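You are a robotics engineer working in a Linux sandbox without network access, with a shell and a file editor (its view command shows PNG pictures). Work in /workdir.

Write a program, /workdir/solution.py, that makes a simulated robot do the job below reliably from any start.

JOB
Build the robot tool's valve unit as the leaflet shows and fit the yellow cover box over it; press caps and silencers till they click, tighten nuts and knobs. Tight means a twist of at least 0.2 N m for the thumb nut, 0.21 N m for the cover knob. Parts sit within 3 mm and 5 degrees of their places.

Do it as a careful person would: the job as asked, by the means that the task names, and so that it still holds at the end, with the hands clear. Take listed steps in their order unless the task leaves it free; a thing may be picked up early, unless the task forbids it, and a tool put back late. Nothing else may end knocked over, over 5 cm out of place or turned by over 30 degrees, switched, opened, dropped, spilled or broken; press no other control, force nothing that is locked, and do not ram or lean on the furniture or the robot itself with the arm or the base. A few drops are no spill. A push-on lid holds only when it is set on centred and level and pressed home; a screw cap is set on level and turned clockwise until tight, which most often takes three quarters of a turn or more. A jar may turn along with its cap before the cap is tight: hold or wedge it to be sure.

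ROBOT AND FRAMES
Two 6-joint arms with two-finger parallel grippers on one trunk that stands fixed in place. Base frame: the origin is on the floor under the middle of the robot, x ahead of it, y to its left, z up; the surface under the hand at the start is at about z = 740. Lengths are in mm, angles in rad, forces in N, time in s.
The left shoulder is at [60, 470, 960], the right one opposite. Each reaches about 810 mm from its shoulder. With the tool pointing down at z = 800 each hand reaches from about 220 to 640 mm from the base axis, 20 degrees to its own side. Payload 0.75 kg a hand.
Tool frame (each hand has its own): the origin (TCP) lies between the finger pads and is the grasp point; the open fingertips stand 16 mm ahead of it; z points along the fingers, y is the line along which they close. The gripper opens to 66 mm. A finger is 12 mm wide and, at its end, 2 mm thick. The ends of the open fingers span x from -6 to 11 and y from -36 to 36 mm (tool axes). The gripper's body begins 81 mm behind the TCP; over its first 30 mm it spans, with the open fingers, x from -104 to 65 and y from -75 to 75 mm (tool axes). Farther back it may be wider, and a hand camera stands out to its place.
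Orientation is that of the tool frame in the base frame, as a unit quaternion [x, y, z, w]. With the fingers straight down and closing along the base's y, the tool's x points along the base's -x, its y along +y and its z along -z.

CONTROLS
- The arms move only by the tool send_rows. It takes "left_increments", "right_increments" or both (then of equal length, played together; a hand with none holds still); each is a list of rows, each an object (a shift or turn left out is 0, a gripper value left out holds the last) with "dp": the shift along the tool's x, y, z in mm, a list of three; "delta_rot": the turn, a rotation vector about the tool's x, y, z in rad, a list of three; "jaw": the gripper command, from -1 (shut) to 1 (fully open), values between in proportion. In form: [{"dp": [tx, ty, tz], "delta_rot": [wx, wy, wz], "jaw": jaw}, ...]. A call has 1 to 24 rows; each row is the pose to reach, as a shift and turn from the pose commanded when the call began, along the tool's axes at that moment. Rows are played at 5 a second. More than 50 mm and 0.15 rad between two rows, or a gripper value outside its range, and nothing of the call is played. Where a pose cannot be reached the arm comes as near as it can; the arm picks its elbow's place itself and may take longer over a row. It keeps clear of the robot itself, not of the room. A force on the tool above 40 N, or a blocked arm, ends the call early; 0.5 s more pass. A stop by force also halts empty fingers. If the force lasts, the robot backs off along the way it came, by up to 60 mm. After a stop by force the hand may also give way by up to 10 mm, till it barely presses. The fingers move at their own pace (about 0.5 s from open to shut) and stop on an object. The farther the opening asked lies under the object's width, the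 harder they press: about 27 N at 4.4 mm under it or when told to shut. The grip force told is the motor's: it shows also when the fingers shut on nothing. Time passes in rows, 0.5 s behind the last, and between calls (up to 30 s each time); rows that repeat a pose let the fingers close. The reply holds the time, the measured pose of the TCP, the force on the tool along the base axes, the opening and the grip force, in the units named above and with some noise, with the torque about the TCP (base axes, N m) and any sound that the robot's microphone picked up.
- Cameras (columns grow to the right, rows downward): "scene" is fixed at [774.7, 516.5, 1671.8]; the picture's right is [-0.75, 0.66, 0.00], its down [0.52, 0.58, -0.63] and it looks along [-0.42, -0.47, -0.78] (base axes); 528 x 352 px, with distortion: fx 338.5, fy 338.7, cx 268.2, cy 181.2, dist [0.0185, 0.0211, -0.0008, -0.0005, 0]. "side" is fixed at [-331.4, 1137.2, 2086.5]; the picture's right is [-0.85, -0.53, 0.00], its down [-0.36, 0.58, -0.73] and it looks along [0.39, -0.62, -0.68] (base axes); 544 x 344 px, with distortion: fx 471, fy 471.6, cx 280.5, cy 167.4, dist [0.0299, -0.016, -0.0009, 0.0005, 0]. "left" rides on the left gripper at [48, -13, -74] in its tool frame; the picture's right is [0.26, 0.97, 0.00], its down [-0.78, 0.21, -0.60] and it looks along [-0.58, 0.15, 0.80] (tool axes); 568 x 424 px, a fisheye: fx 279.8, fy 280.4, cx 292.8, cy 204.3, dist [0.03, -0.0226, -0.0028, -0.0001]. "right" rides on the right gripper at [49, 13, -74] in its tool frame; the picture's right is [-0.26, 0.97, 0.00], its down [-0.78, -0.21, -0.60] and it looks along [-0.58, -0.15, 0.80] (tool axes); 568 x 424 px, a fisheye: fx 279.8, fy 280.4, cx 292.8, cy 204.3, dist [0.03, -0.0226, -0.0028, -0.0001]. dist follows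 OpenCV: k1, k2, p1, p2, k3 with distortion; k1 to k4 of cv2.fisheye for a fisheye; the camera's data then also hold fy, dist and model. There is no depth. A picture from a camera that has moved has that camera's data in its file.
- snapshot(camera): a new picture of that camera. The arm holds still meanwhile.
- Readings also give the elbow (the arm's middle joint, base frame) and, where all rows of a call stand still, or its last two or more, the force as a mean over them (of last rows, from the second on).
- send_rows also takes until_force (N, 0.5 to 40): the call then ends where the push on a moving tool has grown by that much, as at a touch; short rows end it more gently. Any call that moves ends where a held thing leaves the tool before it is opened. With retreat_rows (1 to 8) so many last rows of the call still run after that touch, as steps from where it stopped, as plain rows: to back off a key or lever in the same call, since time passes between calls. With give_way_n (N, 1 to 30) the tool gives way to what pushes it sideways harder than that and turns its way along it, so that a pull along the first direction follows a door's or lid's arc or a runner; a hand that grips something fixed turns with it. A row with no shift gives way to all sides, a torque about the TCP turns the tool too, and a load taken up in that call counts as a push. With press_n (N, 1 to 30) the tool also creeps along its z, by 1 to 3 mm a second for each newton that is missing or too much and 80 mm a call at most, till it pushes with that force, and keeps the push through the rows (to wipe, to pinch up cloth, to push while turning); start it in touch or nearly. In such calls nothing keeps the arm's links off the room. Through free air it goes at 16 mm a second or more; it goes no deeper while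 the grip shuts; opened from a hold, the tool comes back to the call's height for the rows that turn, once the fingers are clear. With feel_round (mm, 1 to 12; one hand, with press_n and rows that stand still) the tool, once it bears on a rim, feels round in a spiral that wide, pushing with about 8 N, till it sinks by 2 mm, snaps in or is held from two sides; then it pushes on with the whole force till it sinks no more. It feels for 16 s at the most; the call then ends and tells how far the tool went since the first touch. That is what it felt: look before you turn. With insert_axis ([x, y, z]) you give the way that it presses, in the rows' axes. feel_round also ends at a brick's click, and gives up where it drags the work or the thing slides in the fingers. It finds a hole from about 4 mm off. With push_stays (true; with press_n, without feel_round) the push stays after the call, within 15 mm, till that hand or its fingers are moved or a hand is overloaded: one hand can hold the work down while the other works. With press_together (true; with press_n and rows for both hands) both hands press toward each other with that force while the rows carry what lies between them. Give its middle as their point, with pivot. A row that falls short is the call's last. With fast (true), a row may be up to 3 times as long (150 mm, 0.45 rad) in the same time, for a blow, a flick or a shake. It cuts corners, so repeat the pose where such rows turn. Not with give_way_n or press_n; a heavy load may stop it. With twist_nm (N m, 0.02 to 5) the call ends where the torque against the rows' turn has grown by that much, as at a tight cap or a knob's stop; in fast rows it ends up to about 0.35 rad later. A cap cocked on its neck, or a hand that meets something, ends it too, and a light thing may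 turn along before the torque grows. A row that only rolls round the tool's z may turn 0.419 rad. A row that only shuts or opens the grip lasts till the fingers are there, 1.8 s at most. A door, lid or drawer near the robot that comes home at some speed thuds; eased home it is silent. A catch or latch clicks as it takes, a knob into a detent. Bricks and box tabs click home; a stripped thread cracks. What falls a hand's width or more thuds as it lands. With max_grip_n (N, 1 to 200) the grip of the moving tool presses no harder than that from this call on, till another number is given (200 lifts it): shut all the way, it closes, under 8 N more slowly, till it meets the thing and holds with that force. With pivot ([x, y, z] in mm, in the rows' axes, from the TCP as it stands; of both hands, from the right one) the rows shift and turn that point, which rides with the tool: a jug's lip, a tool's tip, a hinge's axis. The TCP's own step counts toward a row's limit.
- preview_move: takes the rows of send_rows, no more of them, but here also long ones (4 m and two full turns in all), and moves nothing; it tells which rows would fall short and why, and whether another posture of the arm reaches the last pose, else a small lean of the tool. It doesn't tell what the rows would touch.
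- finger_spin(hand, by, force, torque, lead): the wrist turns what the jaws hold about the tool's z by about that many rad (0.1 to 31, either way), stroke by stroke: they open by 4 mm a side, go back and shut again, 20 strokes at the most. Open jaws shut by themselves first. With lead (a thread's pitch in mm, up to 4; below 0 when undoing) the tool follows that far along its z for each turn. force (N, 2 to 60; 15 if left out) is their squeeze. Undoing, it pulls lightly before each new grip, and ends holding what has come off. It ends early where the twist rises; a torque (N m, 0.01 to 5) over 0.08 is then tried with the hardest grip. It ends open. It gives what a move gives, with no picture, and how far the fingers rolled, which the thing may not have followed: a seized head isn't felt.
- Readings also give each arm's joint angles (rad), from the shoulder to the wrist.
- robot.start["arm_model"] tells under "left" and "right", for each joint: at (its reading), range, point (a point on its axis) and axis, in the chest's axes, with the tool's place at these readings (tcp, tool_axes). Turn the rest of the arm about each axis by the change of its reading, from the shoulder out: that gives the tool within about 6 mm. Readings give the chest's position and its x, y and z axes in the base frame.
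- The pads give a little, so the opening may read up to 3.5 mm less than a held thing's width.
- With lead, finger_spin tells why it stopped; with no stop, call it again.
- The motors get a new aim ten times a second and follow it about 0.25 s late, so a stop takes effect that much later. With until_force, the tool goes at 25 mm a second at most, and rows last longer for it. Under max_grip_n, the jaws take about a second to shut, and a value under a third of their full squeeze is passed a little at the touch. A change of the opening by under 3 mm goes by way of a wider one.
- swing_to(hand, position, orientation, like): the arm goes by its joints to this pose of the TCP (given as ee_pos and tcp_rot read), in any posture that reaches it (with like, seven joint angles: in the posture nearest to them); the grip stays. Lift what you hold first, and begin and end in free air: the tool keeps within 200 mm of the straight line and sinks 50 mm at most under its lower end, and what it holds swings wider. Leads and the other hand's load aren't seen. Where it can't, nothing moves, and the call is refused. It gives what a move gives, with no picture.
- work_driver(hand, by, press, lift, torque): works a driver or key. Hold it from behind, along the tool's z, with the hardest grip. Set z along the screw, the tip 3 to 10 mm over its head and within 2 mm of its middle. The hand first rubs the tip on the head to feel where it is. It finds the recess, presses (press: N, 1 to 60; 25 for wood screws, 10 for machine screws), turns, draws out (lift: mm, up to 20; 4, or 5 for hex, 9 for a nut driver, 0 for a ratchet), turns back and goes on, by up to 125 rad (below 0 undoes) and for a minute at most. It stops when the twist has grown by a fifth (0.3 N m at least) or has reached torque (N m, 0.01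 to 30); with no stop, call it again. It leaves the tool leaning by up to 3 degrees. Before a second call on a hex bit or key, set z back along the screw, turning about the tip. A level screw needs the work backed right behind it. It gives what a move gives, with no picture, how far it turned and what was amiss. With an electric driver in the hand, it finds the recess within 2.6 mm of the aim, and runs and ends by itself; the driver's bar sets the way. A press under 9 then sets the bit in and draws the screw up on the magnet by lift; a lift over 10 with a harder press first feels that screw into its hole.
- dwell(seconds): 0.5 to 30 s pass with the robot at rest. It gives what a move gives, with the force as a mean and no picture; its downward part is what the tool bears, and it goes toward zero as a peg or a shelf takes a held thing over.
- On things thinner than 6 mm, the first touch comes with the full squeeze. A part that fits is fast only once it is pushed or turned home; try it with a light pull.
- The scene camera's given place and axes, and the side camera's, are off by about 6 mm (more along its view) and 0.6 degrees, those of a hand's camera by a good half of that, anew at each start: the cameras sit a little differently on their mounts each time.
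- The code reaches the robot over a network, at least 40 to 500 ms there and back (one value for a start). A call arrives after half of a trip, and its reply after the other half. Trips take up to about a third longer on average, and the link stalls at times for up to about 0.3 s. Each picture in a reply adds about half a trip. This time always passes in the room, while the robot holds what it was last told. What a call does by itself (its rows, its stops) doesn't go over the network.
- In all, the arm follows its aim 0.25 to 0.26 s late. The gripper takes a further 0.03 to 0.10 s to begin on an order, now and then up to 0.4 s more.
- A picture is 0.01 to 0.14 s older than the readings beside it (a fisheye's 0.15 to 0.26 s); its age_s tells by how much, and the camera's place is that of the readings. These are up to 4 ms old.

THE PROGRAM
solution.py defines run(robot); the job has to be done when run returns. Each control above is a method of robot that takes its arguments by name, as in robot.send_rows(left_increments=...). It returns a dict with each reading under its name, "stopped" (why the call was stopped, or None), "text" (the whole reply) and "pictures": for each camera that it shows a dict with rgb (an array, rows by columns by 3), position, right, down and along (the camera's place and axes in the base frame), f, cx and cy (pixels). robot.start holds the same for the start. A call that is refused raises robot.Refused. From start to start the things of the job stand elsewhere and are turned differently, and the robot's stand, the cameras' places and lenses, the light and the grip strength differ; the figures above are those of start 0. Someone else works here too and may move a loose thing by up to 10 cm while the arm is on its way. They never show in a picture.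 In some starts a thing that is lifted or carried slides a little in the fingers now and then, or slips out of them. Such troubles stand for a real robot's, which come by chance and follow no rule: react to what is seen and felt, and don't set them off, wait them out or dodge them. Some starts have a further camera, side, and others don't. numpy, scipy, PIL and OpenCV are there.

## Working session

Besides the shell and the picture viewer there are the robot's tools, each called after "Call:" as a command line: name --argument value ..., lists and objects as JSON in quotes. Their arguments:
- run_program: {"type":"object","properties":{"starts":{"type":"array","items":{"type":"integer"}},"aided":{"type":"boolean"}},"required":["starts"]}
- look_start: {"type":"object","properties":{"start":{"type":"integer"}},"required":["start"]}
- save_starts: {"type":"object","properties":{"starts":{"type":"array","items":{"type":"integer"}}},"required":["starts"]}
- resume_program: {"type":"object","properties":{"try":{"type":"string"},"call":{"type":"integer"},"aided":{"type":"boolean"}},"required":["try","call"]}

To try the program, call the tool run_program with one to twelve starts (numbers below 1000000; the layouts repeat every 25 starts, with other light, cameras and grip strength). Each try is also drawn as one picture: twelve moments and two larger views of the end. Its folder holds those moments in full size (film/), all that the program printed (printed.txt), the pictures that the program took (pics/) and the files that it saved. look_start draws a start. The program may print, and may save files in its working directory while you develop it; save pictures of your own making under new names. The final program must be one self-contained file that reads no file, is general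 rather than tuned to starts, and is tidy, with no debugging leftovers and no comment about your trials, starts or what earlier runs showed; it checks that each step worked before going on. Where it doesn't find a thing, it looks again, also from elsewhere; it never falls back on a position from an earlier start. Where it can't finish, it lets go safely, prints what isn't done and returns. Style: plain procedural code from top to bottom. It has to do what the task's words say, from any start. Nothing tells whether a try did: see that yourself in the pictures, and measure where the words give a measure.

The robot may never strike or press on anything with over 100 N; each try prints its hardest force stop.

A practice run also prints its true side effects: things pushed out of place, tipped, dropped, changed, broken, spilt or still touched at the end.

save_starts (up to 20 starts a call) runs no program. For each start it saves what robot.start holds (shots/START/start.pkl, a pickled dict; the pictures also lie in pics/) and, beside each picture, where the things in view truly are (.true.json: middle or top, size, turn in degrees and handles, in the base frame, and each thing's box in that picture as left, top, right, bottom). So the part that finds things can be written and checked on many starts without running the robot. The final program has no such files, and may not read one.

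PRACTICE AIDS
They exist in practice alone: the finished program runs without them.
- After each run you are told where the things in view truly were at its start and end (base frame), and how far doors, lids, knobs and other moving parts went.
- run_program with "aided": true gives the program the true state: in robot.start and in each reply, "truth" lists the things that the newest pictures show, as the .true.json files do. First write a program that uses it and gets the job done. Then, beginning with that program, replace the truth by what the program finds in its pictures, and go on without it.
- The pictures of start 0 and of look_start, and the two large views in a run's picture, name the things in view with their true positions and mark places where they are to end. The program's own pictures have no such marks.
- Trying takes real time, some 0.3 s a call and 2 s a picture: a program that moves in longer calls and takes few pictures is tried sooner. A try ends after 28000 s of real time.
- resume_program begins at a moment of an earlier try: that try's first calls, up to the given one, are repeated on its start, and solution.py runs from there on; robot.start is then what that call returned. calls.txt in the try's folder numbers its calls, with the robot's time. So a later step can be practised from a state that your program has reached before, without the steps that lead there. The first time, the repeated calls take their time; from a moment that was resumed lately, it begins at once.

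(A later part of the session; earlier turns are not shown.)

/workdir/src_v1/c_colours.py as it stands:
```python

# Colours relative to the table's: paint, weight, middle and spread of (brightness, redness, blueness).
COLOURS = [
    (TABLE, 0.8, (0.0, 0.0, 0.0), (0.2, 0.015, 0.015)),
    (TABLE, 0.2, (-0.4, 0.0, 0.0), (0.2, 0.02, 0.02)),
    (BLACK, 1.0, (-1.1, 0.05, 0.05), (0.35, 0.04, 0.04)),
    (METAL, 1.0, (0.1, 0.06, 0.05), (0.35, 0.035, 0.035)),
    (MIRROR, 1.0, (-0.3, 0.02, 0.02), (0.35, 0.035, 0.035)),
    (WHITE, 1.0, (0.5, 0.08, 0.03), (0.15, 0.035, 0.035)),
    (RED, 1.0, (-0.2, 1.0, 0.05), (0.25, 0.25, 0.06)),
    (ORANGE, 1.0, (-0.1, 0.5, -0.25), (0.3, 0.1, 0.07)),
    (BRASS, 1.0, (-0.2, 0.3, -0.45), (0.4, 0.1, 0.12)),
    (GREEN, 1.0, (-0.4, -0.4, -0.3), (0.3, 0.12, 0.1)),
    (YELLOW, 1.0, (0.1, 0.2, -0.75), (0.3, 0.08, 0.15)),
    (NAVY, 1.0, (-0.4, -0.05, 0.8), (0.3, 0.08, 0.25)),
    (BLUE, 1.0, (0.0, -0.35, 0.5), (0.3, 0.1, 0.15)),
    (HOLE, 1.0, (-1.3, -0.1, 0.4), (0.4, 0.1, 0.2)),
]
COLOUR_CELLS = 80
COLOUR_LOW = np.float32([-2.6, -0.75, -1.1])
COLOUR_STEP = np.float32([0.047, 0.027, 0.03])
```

```bash
cd /workdir; cat src/c_colours.py | cut -c1-200; cat src/d_vision.py
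```

```text
# The paints' colours relative to the table's: paint, weight, middle and spread of (brightness, redness, blueness).
COLOURS = [
    (TABLE, 0.85, (0.06, 0.02, 0.03), (0.14, 0.14, 0.17)),
    (TABLE, 0.15, (-0.35, 0.10, 0.10), (0.25, 0.20, 0.25)),
    (BLACK, 0.40, (-1.29, 0.42, 0.33), (0.32, 0.38, 0.52)),
    (BLACK, 0.28, (-0.62, 1.03, 0.63), (0.21, 0.17, 0.27)),
    (BLACK, 0.27, (-0.85, 0.65, 1.01), (0.23, 0.19, 0.26)),
    (BLACK, 0.05, (-0.80, 1.50, -2.0), (0.35, 0.30, 0.70)),
    (METAL, 1.00, (0.31, 1.10, 0.69), (0.26, 0.24, 0.30)),
    (MIRROR, 0.26, (-0.40, -0.38, 2.28), (0.22, 0.65, 0.38)),
    (MIRROR, 0.37, (-0.17, 0.06, 0.11), (0.16, 0.30, 0.27)),
    (MIRROR, 0.37, (-0.14, 0.75, 0.81), (0.28, 0.28, 0.68)),
    (WHITE, 1.00, (0.52, 1.00, 0.60), (0.18, 0.38, 0.38)),
    (RED, 0.43, (-0.12, 3.59, -2.06), (0.22, 0.18, 0.32)),
    (RED, 0.57, (-0.19, 3.54, -0.31), (0.36, 0.26, 0.42)),
    (ORANGE, 1.00, (-0.38, 2.73, -2.37), (0.33, 0.16, 0.19)),
    (BRASS, 0.74, (-0.22, 2.40, -2.87), (0.38, 0.22, 0.15)),
    (BRASS, 0.26, (-0.14, 1.45, -2.40), (0.71, 0.59, 0.36)),
    (GREEN, 1.00, (-0.41, -2.86, -2.51), (0.36, 0.20, 0.20)),
    (YELLOW, 1.00, (0.08, 2.04, -3.38), (0.24, 0.18, 0.15)),
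    (NAVY, 1.00, (-0.33, -1.36, 3.46), (0.24, 0.62, 0.22)),
    (BLUE, 1.00, (-0.14, -2.49, 3.07), (0.30, 0.18, 0.16)),
    (HOLE, 0.50, (-2.00, 0.27, 0.19), (0.80, 0.40, 0.50)),
    (HOLE, 0.50, (-1.41, -2.03, 3.17), (0.28, 0.30, 0.20)),
]
COLOUR_LOW, COLOUR_STEP, COLOUR_CELLS = np.float32([-2.4, -3.4, -3.8]), np.float32([0.14, 0.15, 0.15]), (24, 51, 52)

# ------------------------------------------------------------------ pictures

def project(view, points):
    """Pixels of points in the base frame."""
    local = (points - view["pose"][:3, 3]) @ view["pose"][:3, :3]
    k = view["dist"]
    off = np.hypot(local[..., 0], local[..., 1]) + 1e-9
    angle = np.arctan2(off, local[..., 2])
    if view["model"] == "fisheye":
        square = np.minimum(angle, 1.3) ** 2
        bent = angle * (1 + square * (k[0] + square * (k[1] + square * (k[2] + square * k[3]))))
    else:
        flat = np.tan(np.minimum(angle, 1.2))
        bent = flat * (1 + flat ** 2 * (k[0] + flat ** 2 * k[1]))
    return local[..., :2] * (bent / off)[..., None] * view["focal"] + view["centre"]


def rays(view, pixels):
    """Unit directions in the base frame through pixels of a hand camera."""
    flat = (pixels - view["centre"]) / view["focal"]
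    k = view["dist"]
    bent = np.hypot(flat[..., 0], flat[..., 1]) + 1e-9
    angle = bent
    for _ in range(4):
        square = np.minimum(angle, 1.3) ** 2
        angle = bent / (1 + square * (k[0] + square * (k[1] + square * (k[2] + square * k[3]))))
    local = np.concatenate([flat * (np.sin(angle) / bent)[..., None], np.cos(angle)[..., None]], -1)
    return local @ view["pose"][:3, :3].T


def on_level(view, pixels, z):
    """Where the rays through pixels meet a level plane."""
    way, eye = rays(view, pixels), view["pose"][:3, 3]
    return eye + way * ((z - eye[2]) / np.minimum(way[..., 2], -1e-3))[..., None]


def in_picture(view, pixels, margin=3):
    rows, columns = view["rgb"].shape[:2]
    return ((pixels > margin).all(-1) & (pixels < (columns - 1 - margin, rows - 1 - margin)).all(-1)
            & (np.linalg.norm(pixels - view["centre"], axis=-1) < 1.03 * view["focal"][0] - margin))


def colour_table():
    """The chance of each paint in every cell of a grid over brightness, redness and blueness."""
    grid = COLOUR_LOW + COLOUR_STEP * np.indices(COLOUR_CELLS).reshape(3, -1).T
    density = np.full((len(grid), OTHER + 1), 1e-5, np.float32)
    density[:, OTHER] = 0.004
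    for paint, weight, middle, spread in COLOURS:
        density[:, paint] += weight / np.prod(spread) * (1 + (((grid - middle) / spread) ** 2).sum(1) / 5) ** -4 / 14
    return density / density.sum(1, keepdims=True)


CHANCE = colour_table()
LIKENESS = np.sqrt(CHANCE / CHANCE.max(1, keepdims=True))
LIKENESS[:, OTHER] = 0.7
ODDS = np.log(CHANCE + 0.04)


def colour_features(rgb, table_colour):
    """Brightness, redness and blueness, all relative to the table's colour."""
    red, green, blue = np.moveaxis(rgb / np.float32(table_colour), -1, 0)
    mean = (red + green + blue) / 3
    return np.stack([np.log(mean + 0.05)] + [np.arcsinh(20 * (tint - green) / (mean + 0.3)) for tint in (red, blue)], -1)


def make_view(picture, camera_pose, former_table=None):
    """A picture with its lens, its pose, and the colour cell of every pixel."""
    smooth = cv2.GaussianBlur(picture["rgb"].astype(np.float32), (0, 0), 0.6)
    view = dict(rgb=np.uint8(smooth + 0.5), pose=camera_pose, model=picture["model"], dist=picture["dist"],
                focal=np.array([picture["f"], picture["fy"]]), centre=np.array([picture["cx"], picture["cy"]]))
    pixels = np.mgrid[0:smooth.shape[1]:5, 0:smooth.shape[0]:5].reshape(2, -1).T
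    colours = smooth[pixels[:, 1], pixels[:, 0]] + 1
    tint = colours[:, [0, 2]] / colours[:, 1:2]
    usable = on_table(on_level(view, pixels, TABLE_Z)) & (colours[:, 1] > 62) & (colours[:, 1] < 245)
    if former_table is None:
        usable &= (abs(tint - (0.95, 0.92)) < 0.25).all(1)
        former_table = np.median(colours[usable], 0)
    usable &= (abs(tint - former_table[[0, 2]] / former_table[1]) < 0.035).all(1)
    view["table"] = np.median(colours[usable], 0) if usable.sum() > 200 else former_table
    cell = np.round((colour_features(smooth, view["table"]) - COLOUR_LOW) / COLOUR_STEP).astype(int)
    view["cell"] = np.ravel_multi_index(np.moveaxis(cell, -1, 0), COLOUR_CELLS, mode="clip").astype(np.uint16)
    return view


def on_table(points):
    return (points[..., 0] > 180) & (points[..., 0] < 830) & (abs(points[..., 1]) < 680)


def cells_at(view, pixels):
    rows, columns = view["cell"].shape
    whole = np.round(pixels).astype(int)
    return view["cell"][np.clip(whole[..., 1], 0, rows - 1), np.clip(whole[..., 0], 0, columns - 1)]


def trace(view, scene, pixels):
    """What the pixels show of a scene, a list of (model, pose): depth, paint and index in the scene."""
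    way, eye = rays(view, pixels), view["pose"][:3, 3]
    depth = np.full(len(way), np.inf)
    paint = np.where(on_table(on_level(view, pixels, TABLE_Z)), TABLE, OTHER)
    owner = np.full(len(way), -1)
    for index, (model, frame) in enumerate(scene):
        own_way, own_eye = way @ frame[:3, :3], (eye - frame[:3, 3]) @ frame[:3, :3]
        for piece in model:
            to_middle = piece["middle"] - own_eye
            clear = to_middle @ to_middle - piece["radius"] ** 2
            near = np.nonzero(own_way @ to_middle > (np.sqrt(clear) if clear > 0 else -np.inf))[0]
            if len(near):
                slope = own_way[near] @ piece["planes"][:, :3].T + 1e-12
                reach = -(piece["planes"][:, :3] @ own_eye + piece["planes"][:, 3]) / slope
                entries = np.where(slope < 0, reach, -np.inf)
                enter = entries.max(1)
                hit = (enter < np.where(slope > 0, reach, np.inf).min(1)) & (enter > 0) & (enter < depth[near])
                depth[near[hit]], paint[near[hit]], owner[near[hit]] = enter[hit], piece["paint"], index
                if piece["paint"] == METAL:
                    upright = piece["planes"][entries[hit].argmax(1), :3] @ frame[2, :3] < 0.6
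                    paint[near[hit][upright]] = MIRROR
    return depth, paint, owner


def outline(view, model, frame, around, spacing=3.0):
    """The model's edges that the picture should show, with the paints on their two sides."""
    eye = view["pose"][:3, 3]
    own_eye = (eye - frame[:3, 3]) @ frame[:3, :3]
    points, ways = [np.zeros((0, 3))], [np.zeros((0, 3))]
    tags = [np.zeros((0, 2), int)]  # DEV
    for piece in model:
        if piece["edged"]:
            front = (piece["planes"][:, :3] @ own_eye + piece["planes"][:, 3] > 0)[piece["faces"]]
            shown = (front[:, 0] != front[:, 1]) | (front.all(1) & piece["sharp"])
            points.append(piece["points"][shown])
            ways.append(piece["ways"][shown])
            tags.append(np.c_[np.full(shown.sum(), [id(p) for p in model].index(id(piece))), np.nonzero(shown)[0]])  # DEV
    points, ways = np.concatenate(points), np.concatenate(ways)
    pixels = project(view, carry(frame, points))
    along = project(view, carry(frame, points + 0.2 * ways)) - pixels
    normals = unit(along)[:, ::-1] * (1, -1)
    steep = np.linalg.norm(along, axis=1) * np.linalg.norm(points - own_eye, axis=1) < 0.04 * view["focal"][0]
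    keep = np.nonzero(in_picture(view, pixels) & ~steep)[0]
    keep = keep[np.unique(np.floor(pixels[keep] / spacing) @ (1, 1000), return_index=True)[1]]
    points, pixels, normals = points[keep], pixels[keep], normals[keep]
    sides = np.concatenate([pixels - 1.3 * normals, pixels + 1.3 * normals])
    depth, paint, owner = (each.reshape(2, -1) for each in trace(view, [(model, frame)] + around, sides))
    distance = np.linalg.norm(points - own_eye, axis=1)
    seen = (depth.min(0) > 0.975 * distance - 1) & ((owner == 0) & (depth < 1.025 * distance + 1)).any(0)
    crease = (paint[0] == paint[1]) & (abs(np.minimum(depth[0], 1e4) - np.minimum(depth[1], 1e4)) < 0.05 * distance)
    seen &= ~crease | (paint[0] != BLACK)
    return dict(points=points[seen], normals=normals[seen], paints=paint.T[seen], crease=crease[seen],
                tags=np.concatenate(tags)[keep][seen],  # DEV
                )


def match_edges(view, edges, frame, reach):
    """For each edge point the likeliest step in the picture along its normal, and how clear that is."""
    pixels = project(view, carry(frame, edges["points"]))
    offsets = np.arange(-reach - 2.5, reach + 2.6, 0.5)
    line = pixels[:, None] + offsets[:, None] * edges["normals"][:, None]
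    beside = edges["normals"][:, None, ::-1] * (1, -1)
    rgb = view["rgb"].astype(np.float32)
    profile = sum(cv2.remap(rgb, (line + k * beside).astype(np.float32), None, cv2.INTER_LINEAR) for k in (-1, 0, 1)) / 3
    step = np.linalg.norm(profile[:, 2:] - profile[:, :-2], axis=2)[:, 3:-3]
    cells = cells_at(view, line)
    before = LIKENESS[cells[:, :-8], edges["paints"][:, :1]]
    after = LIKENESS[cells[:, 8:], edges["paints"][:, 1:]]
    contrast = step / (profile[:, 4:-4].mean(2) + 40)
    merit = (contrast / (contrast + 0.08) * (0.15 + before) * (0.15 + after))[:, 1:-1]
    peak = (step[:, 1:-1] >= step[:, :-2]) & (step[:, 1:-1] > step[:, 2:]) & (contrast[:, 1:-1] > 0.02)
    best = np.argmax(merit * peak * np.exp(-0.7 * (offsets[5:-5] / reach) ** 2), 1)
    each = np.arange(len(best))
    low, top, high = (step[each, best + k] for k in range(3))
    offset = offsets[5:-5][best] + 0.25 * np.clip((high - low) / np.maximum(2 * top - low - high, 1e-6), -1, 1)
    return pixels + offset[:, None] * edges["normals"], np.minimum((merit * peak)[each, best] / 0.5, 1)


def leeway(frame, shift, turn):
    """How far a fit may stray: along and about the axes of a frame."""
    return dict(frame=frame, spread=np.concatenate([np.broadcast_to(shift, 3), np.broadcast_to(turn, 3)]))


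def fit(view, model, frame, around, prior, reaches=(7, 3.5, 2), expected=None):
    """Moves a model's pose till its edges lie on those of the picture.

    Returns the pose, the share of the edges that were found, their number, and the pose's uncertainty.
    """
    axes, spread = prior["frame"], prior["spread"]
    base = inverse(axes) @ (frame if expected is None else expected)
    start = inverse(axes) @ frame @ inverse(base)
    state = np.concatenate([start[:3, 3], turn_of(start)])
    nudges = np.diag([0.05] * 3 + [5e-4] * 3)
    result = dict(pose=frame, share=0.0, count=0, doubt=np.diag(spread ** 2))
    for reach in reaches:
        edges = outline(view, model, frame, around)
        if len(edges["points"]) < 6:
            return dict(result, share=0.0, count=0)
        target, clear = match_edges(view, edges, frame, reach)
        trust = clear * np.where(edges["crease"], 0.4, 1.0)
        for scale in np.geomspace(reach / 2, max(reach / 6, 0.5), 4):
            frames = np.array([axes @ pose(s[:3], s[3:]) @ base for s in np.vstack([state, state + nudges])])
            points = edges["points"] @ frames[:, :3, :3].transpose(0, 2, 1) + frames[:, None, :3, 3]
            miss = ((project(view, points) - target) * edges["normals"]).sum(-1)
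            slope = (miss[1:] - miss[0]) / np.diag(nudges)[:, None]
            weight = trust / (1 + (miss[0] / scale) ** 2) ** 2 / (2.5 * scale) ** 2
            normal = (slope * weight) @ slope.T + np.diag(spread ** -2.0)
            state = state - np.linalg.solve(normal, slope @ (weight * miss[0]) + state / spread ** 2)
        frame = axes @ pose(state[:3], state[3:]) @ base
        found = np.minimum(2 * clear, 1) * (abs(miss[0]) < 1.2)
        worth = np.where(edges["crease"], 0.3, 1.0)
        result = dict(pose=frame, share=float(found @ worth / worth.sum()), count=int(found.sum()),
                      doubt=np.linalg.inv(normal), strayed=length(state / spread))
        result.update(edges=edges, target=target, weight=weight, miss=miss[0], clear=clear)  # DEV
    return result


def best_shift(view, model, frame, around, reach):
    """The shift in the picture, up to reach pixels, at which the model's edges meet the right paints."""
    edges = outline(view, model, frame, around, spacing=4.0)
    use = np.nonzero(edges["paints"][:, 0] != edges["paints"][:, 1])[0]
    use = use[::1 + len(use) // 300]
    if len(use) < 6:
        return np.zeros(2), 0.0
    pixels, normals = project(view, carry(frame, edges["points"][use])), edges["normals"][use]
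    best, score = np.zeros(2), 0.0
    for step, span in ((3, reach), (1, 3)):
        shifts = best + np.mgrid[-span:span + 1:step, -span:span + 1:step].reshape(2, -1).T
        gap = normals * (1 + 0.6 * step)
        scores = (LIKENESS[cells_at(view, pixels - gap + shifts[:, None]), edges["paints"][use, 0]]
                  * LIKENESS[cells_at(view, pixels + gap + shifts[:, None]), edges["paints"][use, 1]]).mean(1)
        scores *= 1 - 0.1 * (shifts ** 2).sum(1) / reach ** 2
        best, score = shifts[np.argmax(scores)], float(scores.max())
    return best, score
```

```bash
cd /workdir; cat src/e_arm.py src/f_plan.py
```

```text
# ------------------------------------------------------------------ the arms' geometry and its calibration

HANDS = ("left", "right")
SHOULDER = dict(left=np.array([60.0, 470, 960]), right=np.array([60.0, -470, 960]))
UPPER_ARM, FOREARM, HAND_LENGTH = np.array([60.0, 0, 300]), 300.0, 199.7
JOINT_LOW = np.array([-2.6, -1.2, 0.36, -1.5, 0.12, -2.95])
JOINT_HIGH = np.array([2.6, 1.2217, 3.0, 1.5, 2.17, 2.95])

# What an arm's readings may be off by: six joints, the camera's shift and turn, the shoulder's shift and lean.
ERROR_SPREAD = np.array([1.0 * DEG] * 3 + [2.5 * DEG] * 3 + [2.0, 2.0, 3.0] + [0.35 * DEG] * 3 + [4.5, 2.5, 1.2] + [0.3 * DEG] * 2)


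def tool_at(hand, joints):
    """The tool's pose as the robot reads it at these joint angles."""
    upper = about(2, joints[..., 0]) @ about(1, joints[..., 1])
    fore = upper @ about(1, joints[..., 2])
    frames = np.zeros(joints.shape[:-1] + (4, 4))
    frames[..., :3, :3] = fore @ about(2, joints[..., 3]) @ about(1, joints[..., 4]) @ about(2, joints[..., 5])
    frames[..., :3, 3] = SHOULDER[hand] + upper @ UPPER_ARM + FOREARM * fore[..., 2] + HAND_LENGTH * frames[..., :3, 2]
    frames[..., 3, 3] = 1
    return frames


def joints_at(hand, frames):
    """The joint angles for tool poses as read; too far away, the elbow comes out straight."""
    wrist = frames[..., :3, 3] - HAND_LENGTH * frames[..., :3, 2] - SHOULDER[hand]
    upper, crook = length(UPPER_ARM), np.arctan2(UPPER_ARM[0], UPPER_ARM[2])
    bend = np.arccos(np.clip(((wrist ** 2).sum(-1) - upper ** 2 - FOREARM ** 2) / (2 * upper * FOREARM), -1, 1))
    swing = np.arctan2(wrist[..., 1], wrist[..., 0])
    lean = (np.arctan2(np.hypot(wrist[..., 0], wrist[..., 1]), wrist[..., 2])
            - np.arctan2(FOREARM * np.sin(bend), upper + FOREARM * np.cos(bend)))
    rest = np.swapaxes(about(2, swing) @ about(1, lean + bend), -1, -2) @ frames[..., :3, :3]
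    return np.stack([swing, lean - crook, bend + crook, np.arctan2(rest[..., 1, 2], rest[..., 0, 2]),
                     np.arccos(np.clip(rest[..., 2, 2], -1, 1)), np.arctan2(rest[..., 2, 1], -rest[..., 2, 0])], -1)


def stand_of(arm):
    shoulder, errors = SHOULDER[arm["hand"]], arm["errors"]
    return pose(shoulder + errors[12:15], (errors[15], errors[16], 0)) @ pose(-shoulder)


def mount_of(arm):
    return arm["mount"] @ pose(arm["errors"][6:9], arm["errors"][9:12])


def tool_of(arm, joints=None):
    """Where the tool truly is, now or at these joint readings."""
    return stand_of(arm) @ tool_at(arm["hand"], (arm["joints"] if joints is None else joints) + arm["errors"][:6])


def joints_for(arm, frames):
    """The joint readings at which the tool truly has these poses."""
    return joints_at(arm["hand"], inverse(stand_of(arm)) @ np.asarray(frames)) - arm["errors"][:6]


def slack(arm, frames):
    """By how many rad tool poses keep off the nearest joint limit; below zero they are out of reach."""
    joints = joints_for(arm, frames)
    straightest = JOINT_LOW[2] - min(arm["errors"][2], 0)
    return np.minimum(np.minimum(joints - JOINT_LOW, JOINT_HIGH - joints).min(-1), joints[..., 2] - straightest)


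def sighting(found, view, centre, floor):
    """What a fit says of the camera's pose, with its weight; centre is where the fit's leeway was set."""
    blur = np.diag(np.repeat(floor, 3) ** 2)
    return dict(joints=view["joints"], seen=inverse(view["pose"]) @ found["pose"] @ centre, centre=centre,
                weight=np.linalg.cholesky(np.linalg.inv(found["doubt"] + blur)))


def misfits(arm, place):
    """For each of an arm's sightings, how badly it agrees with the arm's errors and this place of the fixture."""
    mount = mount_of(arm)
    rows = [gaps(inverse(sight["centre"]) @ mount @ sight["seen"]) @ sight["weight"] for sight in arm["finger_sights"]]
    if arm["sights"]:
        joints, seen, weight = (np.array([sight[key] for sight in arm["sights"]]) for key in ("joints", "seen", "weight"))
        fixture = pose((place[0], place[1], TABLE_Z), Z * place[2]) @ arm["sights"][0]["centre"]
        rows += list(np.einsum("ni,nij->nj", gaps(inverse(fixture) @ tool_of(arm, joints) @ mount @ seen), weight))
    return np.reshape(rows, (-1, 6))


def calibrate(job):
    """Finds both arms' errors and the fixture's place from all sightings."""
    size = len(ERROR_SPREAD)
    spread = np.concatenate([ERROR_SPREAD, ERROR_SPREAD, (40, 40, 0.12 * DEG)])
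    expected = np.concatenate([np.zeros(2 * size), job["fixture_guess"][:2], [0]])
    values = np.concatenate([job["left"]["errors"], job["right"]["errors"], job["fixture"][:2, 3], turn_of(job["fixture"])[2:]])
    for tolerance in (1e3, 20, 5, 5):
        normal, pull = np.diag(spread ** -2.0), (values - expected) / spread ** 2
        for first, hand in zip((0, size), HANDS):
            own = np.r_[first:first + size, 2 * size:2 * size + 3]
            tried = np.array([misfits(dict(job[hand], errors=each[:size]), each[size:])
                              for each in np.vstack([values[own], values[own] + np.diag(spread[own] / 1000)])])
            weight = np.repeat(1 / (1 + (tried[0] ** 2).sum(1) / tolerance ** 2), 6)
            slope = (tried[1:] - tried[0]).reshape(size + 3, -1) * 1000 / spread[own, None]
            normal[np.ix_(own, own)] += (slope * weight) @ slope.T
            pull[own] += slope @ (weight * tried[0].ravel())
        values = values - np.linalg.solve(normal, pull)
    job["left"]["errors"], job["right"]["errors"] = values[:size], values[size:2 * size]
    job["fixture"] = pose((values[-3], values[-2], TABLE_Z), Z * values[-1])


# ------------------------------------------------------------------ moving

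OPEN = 66.0


def read_pose(reply, hand):
    return pose(reply[hand + "_ee_pos"], Rotation.from_quat(reply[hand + "_tcp_rot"]).as_matrix())


def camera_pose(picture):
    axes = np.array([picture["right"], picture["down"], picture["along"]]).T
    return pose(picture["position"], Rotation.from_matrix(axes).as_matrix())


def new_arm(start, hand):
    read = read_pose(start, hand)
    return dict(hand=hand, joints=joints_at(hand, read), command=joints_at(hand, read), sag=np.zeros(6), unsure=1.0,
                errors=np.zeros(len(ERROR_SPREAD)), mount=inverse(read) @ camera_pose(start["pictures"][hand]),
                sights=[], finger_sights=[], opening=OPEN, width=OPEN, held=None, table=None, parked=False)


def joint_play(joints):
    """How far the command has to lead each joint before its friction yields."""
    load = 0.55 * np.sin(joints[1] + 0.2) + 0.45 * np.sin(joints[1] + joints[2])
    return np.array([2.6, 3.5 + 11.5 * max(load, 0.2), 8.0, 3.3, 3.6, 3.2]) / 1000


def note(job, reply):
    for hand in HANDS:
        job[hand].update(joints=joints_at(hand, read_pose(reply, hand)), width=reply[hand + "_width"])
    return reply


def lose_track(arm, push=0.0):
    """Guesses the command anew after a call in which the robot changed it by itself, ending on a downward push."""
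    pushed = joints_for(arm, shifted(tool_of(arm), -Z * (0.01 + 1.1 * push)))
    arm["command"] = pushed + arm["sag"] + (push > 0) * np.sign(pushed - arm["joints"]) * (0, 1, 1, 0, 0, 0) * joint_play(pushed)
    arm["unsure"] = 20.0


def play(job, arm, path, opening=None, learn=True, **options):
    """Sends the tool along true poses, leading each joint by its play so that it keeps to them.

    How far the joints sag under the command is learnt from where they come to rest in free air.
    """
    hand, start = arm["hand"], arm["joints"]
    arm["opening"] = arm["opening"] if opening is None else opening
    goal, side, commands = start, np.zeros(6), [arm["command"]]
    for joints in joints_for(arm, path):
        side, goal = np.clip(side + (joints - goal) / 0.001, -1, 1), joints
        aim = goal + arm["sag"] + side * joint_play(goal)
        step = inverse(tool_at(hand, commands[-1])) @ tool_at(hand, aim)
        count = int(max(length(step[:3, 3]) / 45, length(turn_of(step)) / 0.135)) + 1
        commands += list(np.linspace(commands[-1], aim, count + 1)[1:])
    for first in range(0, len(commands) - 1, 24):
        steps = inverse(tool_at(hand, commands[first])) @ tool_at(hand, np.array(commands[first + 1:first + 25]))
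        rows = [dict(dp=step[:3, 3].tolist(), delta_rot=turn_of(step).tolist(), jaw=2 * arm["opening"] / OPEN - 1) for step in steps]
        reply = note(job, job["robot"].send_rows(**{hand + "_increments": rows}, **options))
        trace_call(job, arm, path[-1], reply, options, len(rows))  # DEV
        if reply["stopped"]:
            lose_track(arm)
            return reply
    arm["command"] = commands[-1]
    arm["unsure"] += 0.12 + (length(goal - start) / 0.2) ** 2
    if learn:
        arm["unsure"] /= 1 + arm["unsure"]
        arm["sag"] = arm["sag"] + arm["unsure"] * np.clip(goal - arm["joints"], -0.06, 0.06) * (abs(side) > 0.9)
    return reply


def between(arm, start, goal, pace=32.0):
    """Poses on the way to a goal, with all joints turning evenly."""
    ends = joints_for(arm, [start, goal])
    fine = tool_of(arm, np.linspace(*ends, 21))
    steps = gaps(np.linalg.inv(fine[:-1]) @ fine[1:]).reshape(-1, 2, 3)
    count = int(20 * (np.linalg.norm(steps, axis=2) / (pace, 0.11)).max()) + 1
    return list(tool_of(arm, np.linspace(*ends, count + 1)[1:]))


def straight(start, goal, pace):
    """Poses on the straight line to a goal nearby."""
    shift, turn = goal[:3, 3] - start[:3, 3], turn_of(goal @ inverse(start))
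    count = int(max(length(shift) / pace, length(turn) / 0.08)) + 1
    return [shifted(turned(start, share * turn, start[:3, 3]), share * shift) for share in np.arange(1, count + 1) / count]


def within_reach(arm, frame, margin=0.04):
    """The pose drawn in or pushed out as far as it takes to be reached."""
    out = unit((frame[:3, 3] - SHOULDER[arm["hand"]]) * (1, 1, 0))
    shifts = sorted(range(-200, 120, 8), key=abs)
    frames = np.array([shifted(frame, out * shift) for shift in shifts])
    return frames[np.argmax(np.minimum(slack(arm, frames), margin))]


def look(job, arm):
    """A new picture of a hand's camera, placed by the calibration."""
    picture = job["robot"].snapshot(camera=arm["hand"])["pictures"][arm["hand"]]
    arm["joints"] = joints_at(arm["hand"], camera_pose(picture) @ inverse(arm["mount"]))
    view = make_view(picture, tool_of(arm) @ mount_of(arm), arm["table"])
    view.update(joints=arm["joints"], hand=arm["hand"], width=arm["width"])
    arm["table"] = view["table"]
    trace_picture(job, arm, picture, view)  # DEV
    return view


def own_fingers(job, view):
    return fingers(round(view["width"])), view["pose"] @ inverse(mount_of(job[view["hand"]]))

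# ------------------------------------------------------------------ keeping clear of things

MAP_LOW, MAP_SHAPE = np.array([40.0, -790]), (900, 1580)
MARGINS = (0, 1, 2, 4, 7, 12, 18)
PARKED = dict(left=tool_pose((290, 500, 1010)), right=tool_pose((290, -500, 1010)))


def scene_of(job, *without):
    """Everything that stands on the table, as (model, pose)."""
    scene = [(FIXTURE, job["fixture"]), (ROBOT_BASE, np.eye(4))] + job["others"]
    return scene + [(part["kind"]["model"], part["pose"]) for part in job["parts"] if not any(part is one for one in without)]


def height_map(scene):
    """For every square mm of the table, how high a point must be to keep each of the margins."""
    top = np.zeros(MAP_SHAPE, np.int16)
    for model, frame in scene:
        for piece in model:
            corners = carry(frame, piece["corners"])[:, :2] - MAP_LOW
            low, high = np.clip([corners.min(0), corners.max(0) + 1], 0, MAP_SHAPE).astype(int)
            cells = np.moveaxis(np.mgrid[low[0]:high[0], low[1]:high[1]], 0, -1) + MAP_LOW
            normals = piece["planes"][:, :3] @ frame[:3, :3].T
            rise = np.where(abs(normals[:, 2]) < 1e-6, 1e-6, normals[:, 2])
            heights = (normals @ frame[:3, 3] - piece["planes"][:, 3] - cells @ normals[:, :2].T) / rise - TABLE_Z
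            roof, floor = heights[..., rise > 0].min(-1), heights[..., rise < 0].max(-1)
            patch = top[low[0]:high[0], low[1]:high[1]]
            patch[:] = np.maximum(patch, np.where(roof >= floor, 4 * roof, 0))
    levels = np.zeros(MAP_SHAPE + (len(MARGINS),), np.int16)
    for margin in range(MARGINS[-1] + 1):
        if margin in MARGINS:
            levels[..., MARGINS.index(margin)] = top + (2 if margin < 10 else 4) * margin
        top = cv2.dilate(top, cv2.getStructuringElement(cv2.MORPH_RECT if margin % 2 else cv2.MORPH_CROSS, (3, 3)))
    return levels


def room(heights, points):
    """The widest of the margins that all of a set of points keep; -1 where one touches."""
    cells = np.clip(points[..., :2] - MAP_LOW + 0.5, 0, np.array(MAP_SHAPE) - 1).astype(np.int32)
    clear = (heights[cells[..., 0], cells[..., 1]] <= 4 * (points[..., 2:] - TABLE_Z)).all(-2)
    return np.array((-1,) + MARGINS)[clear.sum(-1)]


def hand_points(opening):
    """Points all over the hand in the tool frame; its body is taken a little larger than it is."""
    tips = fingers(opening)[::3]
    body = [box((-34, 32), (-79, 79), (-104, -77), BLACK), box((-38, 38), (-40, 40), (-235, -104), BLACK),
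            box((-108, -38), (-38, 38), (-150, -101), BLACK), box((32, 67), (-28, 28), (-102, -72), BLACK),
            box((-31, 34), (-opening / 2 - 29, opening / 2 + 29), (-77, -42), BLACK)]
    return np.concatenate([piece["points"] for piece in tips] + [skin(tips, 4.5)["points"], skin(body, 8)["points"]]
                          + [piece["points"][::3] for piece in body])


def hand_room(arm, heights, frames, opening, load=np.zeros((0, 3))):
    """The margin that hand, forearm and load keep at each of these tool poses."""
    own = np.concatenate([hand_points(round(opening)), load])
    around = np.array([(0, 0, -40), (25, 25, -30), (25, -25, -30), (-25, 25, -30), (-25, -25, -30)])
    found = [np.zeros(0)]
    for first in range(0, len(frames), 40):
        some = frames[first:first + 40]
        joints = joints_at(arm["hand"], some)
        along = (about(2, joints[:, 0]) @ about(1, joints[:, 1] + joints[:, 2]))[:, None, :, 2]
        forearm = (some[:, :3, 3] - HAND_LENGTH * some[:, :3, 2])[:, None] - along * np.arange(0, 240, 15)[:, None]
        points = [own @ some[:, :3, :3].transpose(0, 2, 1) + some[:, None, :3, 3]] + [forearm + step for step in around]
        found.append(room(heights, np.concatenate(points, 1)))
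    return np.concatenate(found)


def route(arm, heights, goal, opening, load):
    """A way to a pose: up, across as low as is safe, and down. None where there is none."""
    start, best = tool_of(arm), (0, None)
    for level in (0, 820, 850, 880, 910, 940, 970, 1000, 1030, 1060):
        high = [within_reach(arm, shifted(end, Z * (level - end[2, 3]))) if level > end[2, 3] + 8 else end for end in (start, goal)]
        across = between(arm, *high)
        up = straight(start, high[0], 25) + [high[0]] if high[0] is not start else []
        down = [high[1]] + straight(high[1], goal, 25) if high[1] is not goal else []
        path = np.array(up + across + down)
        slanted = [step for step in up + down if min(length(step[:2, 3] - end[:2, 3]) for end in (start, goal)) > 6]
        margin = hand_room(arm, heights, np.array(between(arm, *high, 14) + slanted), opening, load).min()
        if slack(arm, path).min() > min(0.005, slack(arm, start)) and margin > best[0]:
            best = (margin, list(path))
        if best[0] == MARGINS[-1]:
            break
    return best[1]


def travel(job, arm, goal, opening=None):
    """Takes the tool to a pose over the top of everything, the other arm out of the way; returns whether it got there."""
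    other = job[HANDS[arm["hand"] == "left"]]
    if not other["parked"] and goal is not PARKED[arm["hand"]] and not other["watching"]:
        travel(job, other, PARKED[other["hand"]])
    held = arm["held"]
    load = carry(held["in_hand"], np.concatenate([held["kind"]["skin"]["points"], held["kind"]["corners"]])) if held else np.zeros((0, 3))
    path = route(arm, height_map(scene_of(job, held)), goal, arm["width"] if held else OPEN, load)
    if path is None:
        say("no route", goal[:3, 3])  # DEV
        return False
    play(job, arm, path, opening)
    arm["parked"] = goal is PARKED[arm["hand"]]
    return length(tool_of(arm)[:3, 3] - goal[:3, 3]) < 25


# ------------------------------------------------------------------ choosing grips

ROOM_COST = {-1: np.inf, 0: 6.0, 1: 2.5, 2: 1.2, 4: 0.5, 7: 0.2, 12: 0.0, 18: 0.0}
TAKING, LEAVING = (16, 9), (10, 5)


def rise_for(kind, frame, tool):
    """How far above a grip the tool stops to look."""
    return max(carry(frame, kind["corners"])[:, 2].max() + 18 - carry(tool, (3, 0, 16))[2], 35)


def grip_costs(arm, heights, kind, frame, spares, lift, which=None):
    """For each grip on a part at this pose: the least cost, and the tool pose and opening that have it."""
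    chosen = [kind["grips"][k] for k in (range(len(kind["grips"])) if which is None else which)]
    tools = frame @ kind["turns"] @ np.array([grip["tool"] for grip in chosen])[:, None]
    free = np.minimum(slack(arm, tools), slack(arm, tools + np.outer((0, 0, lift, 0), (0, 0, 0, 1))))
    lean = np.arccos(np.clip(-tools[..., 2, 2], -1, 1))
    costs = np.where((free > 0.03) & (abs(tools[..., 2, 1]) < 0.5) & (lean < 68 * DEG), (lean / (40 * DEG)) ** 2, np.inf)
    costs += 3 * abs(tools[..., 2, 1]) + 8 * np.maximum(0.15 - free, 0) + 0.15 * abs(joints_at(arm["hand"], tools)[..., 5])
    widths = np.array([grip["width"] for grip in chosen])[:, None] + np.zeros(costs.shape)
    extra, openings = np.full(costs.shape, np.inf), np.zeros(costs.shape)
    for rank, spare in enumerate(spares):
        for width in np.unique(widths):
            some = np.isfinite(costs) & (widths == width) & (extra > 0.6 * rank)
            opening = min(width + spare, OPEN)
            tight = np.array([ROOM_COST[int(m)] for m in hand_room(arm, heights, tools[some], opening)]) + 0.6 * rank
            openings[some] = np.where(tight < extra[some], opening, openings[some])
            extra[some] = np.minimum(tight, extra[some])
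    each, best = np.arange(len(chosen)), np.argmin(costs + extra, 1)
    return dict(cost=(costs + extra)[each, best], tool=tools[each, best], opening=openings[each, best])


def free_spots(job, heights, part, count=14):
    """Poses at which a part could stand on open table, where the arms reach well."""
    taken = cv2.distanceTransform((heights[..., 0] == 0).astype(np.uint8), cv2.DIST_L2, 3)
    spots = np.mgrid[240:620:10, -430:500:10].reshape(2, -1).T
    space = taken[tuple((spots - MAP_LOW).astype(int).T)] - np.ptp(part["kind"]["corners"][:, :2], axis=0).max() / 2
    far = np.max([np.linalg.norm(spots - SHOULDER[hand][:2], axis=1) for hand in HANDS], 0)
    merit = np.where(space > 12, np.minimum(space, 45) - 0.12 * np.maximum(far, 560), -np.inf)
    chosen = []
    while len(chosen) < count and np.isfinite(merit.max()):
        chosen.append(spots[np.argmax(merit)])
        merit[np.linalg.norm(spots - chosen[-1], axis=1) < 45] = -np.inf
    yaws = [0] if part["kind"]["round"] else np.arange(0, 360 / len(part["kind"]["turns"]), 30)
    return [pose((x, y, TABLE_Z), Z * yaw * DEG) for x, y in chosen for yaw in yaws]


def plan_move(job, part, seat):
    """The best next move for a part: straight to its seat, or to a spot from which a new grip gets it there."""
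    kind, heights = part["kind"], height_map(scene_of(job, part))
    own = np.array([grip["cost"] for grip in kind["grips"]])
    steep = np.array([grip["tilt"] for grip in kind["grips"]]) / 30
    lift = kind["entry"] + 12
    take = {hand: grip_costs(job[hand], heights, kind, part["pose"], TAKING, 55) for hand in HANDS}
    give = {hand: grip_costs(job[hand], heights, kind, job["fixture"] @ seat, LEAVING, lift) for hand in HANDS}
    for hand in HANDS:
        give[hand]["cost"] += own + (kind["fixing"] == "screw") * 12 * np.sqrt(steep)
        take[hand]["cost"] += 0.3 * job[hand]["parked"]

    def move(cost, hand, grip, target, at_target, final):
        return dict(cost=cost, arm=job[hand], part=part, width=kind["grips"][grip]["width"], final=final, target=target,
                    take=inverse(part["pose"]) @ take[hand]["tool"][grip], opening=take[hand]["opening"][grip],
                    give=at_target[0], release=at_target[1])

    moves = []
    for hand in HANDS:
        total = take[hand]["cost"] + give[hand]["cost"]
        grip = np.argmin(total)
        moves.append(move(total[grip], hand, grip, job["fixture"] @ seat, (give[hand]["tool"][grip], give[hand]["opening"][grip]), True))
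    firsts = {hand: cheapest(take[hand]["cost"] + own) for hand in HANDS}
    seconds = {hand: cheapest(give[hand]["cost"]) for hand in HANDS}
    least = min((take[hand]["cost"] + own).min() for hand in HANDS) + min(give[hand]["cost"].min() for hand in HANDS)
    for spot in free_spots(job, heights, part):
        if min(each["cost"] for each in moves) <= least + REGRIP_COST + 1:
            break
        onward = min([30.0] + [(grip_costs(job[hand], heights, kind, spot, TAKING, 55, seconds[hand])["cost"]
                                + give[hand]["cost"][seconds[hand]]).min() for hand in HANDS if len(seconds[hand])])
        for hand in HANDS:
            if len(firsts[hand]):
                put = grip_costs(job[hand], heights, kind, spot, LEAVING, 45, firsts[hand])
                total = put["cost"] + (take[hand]["cost"] + own)[firsts[hand]] + onward + REGRIP_COST
                best = np.argmin(total)
                moves.append(move(total[best], hand, firsts[hand][best], spot, (put["tool"][best], put["opening"][best]), False))
    return min(moves, key=lambda each: each["cost"])


def cheapest(costs, count=8):
    order = np.argsort(costs)[:count]
    return order[np.isfinite(costs[order])]


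REGRIP_COST = 5.0
```

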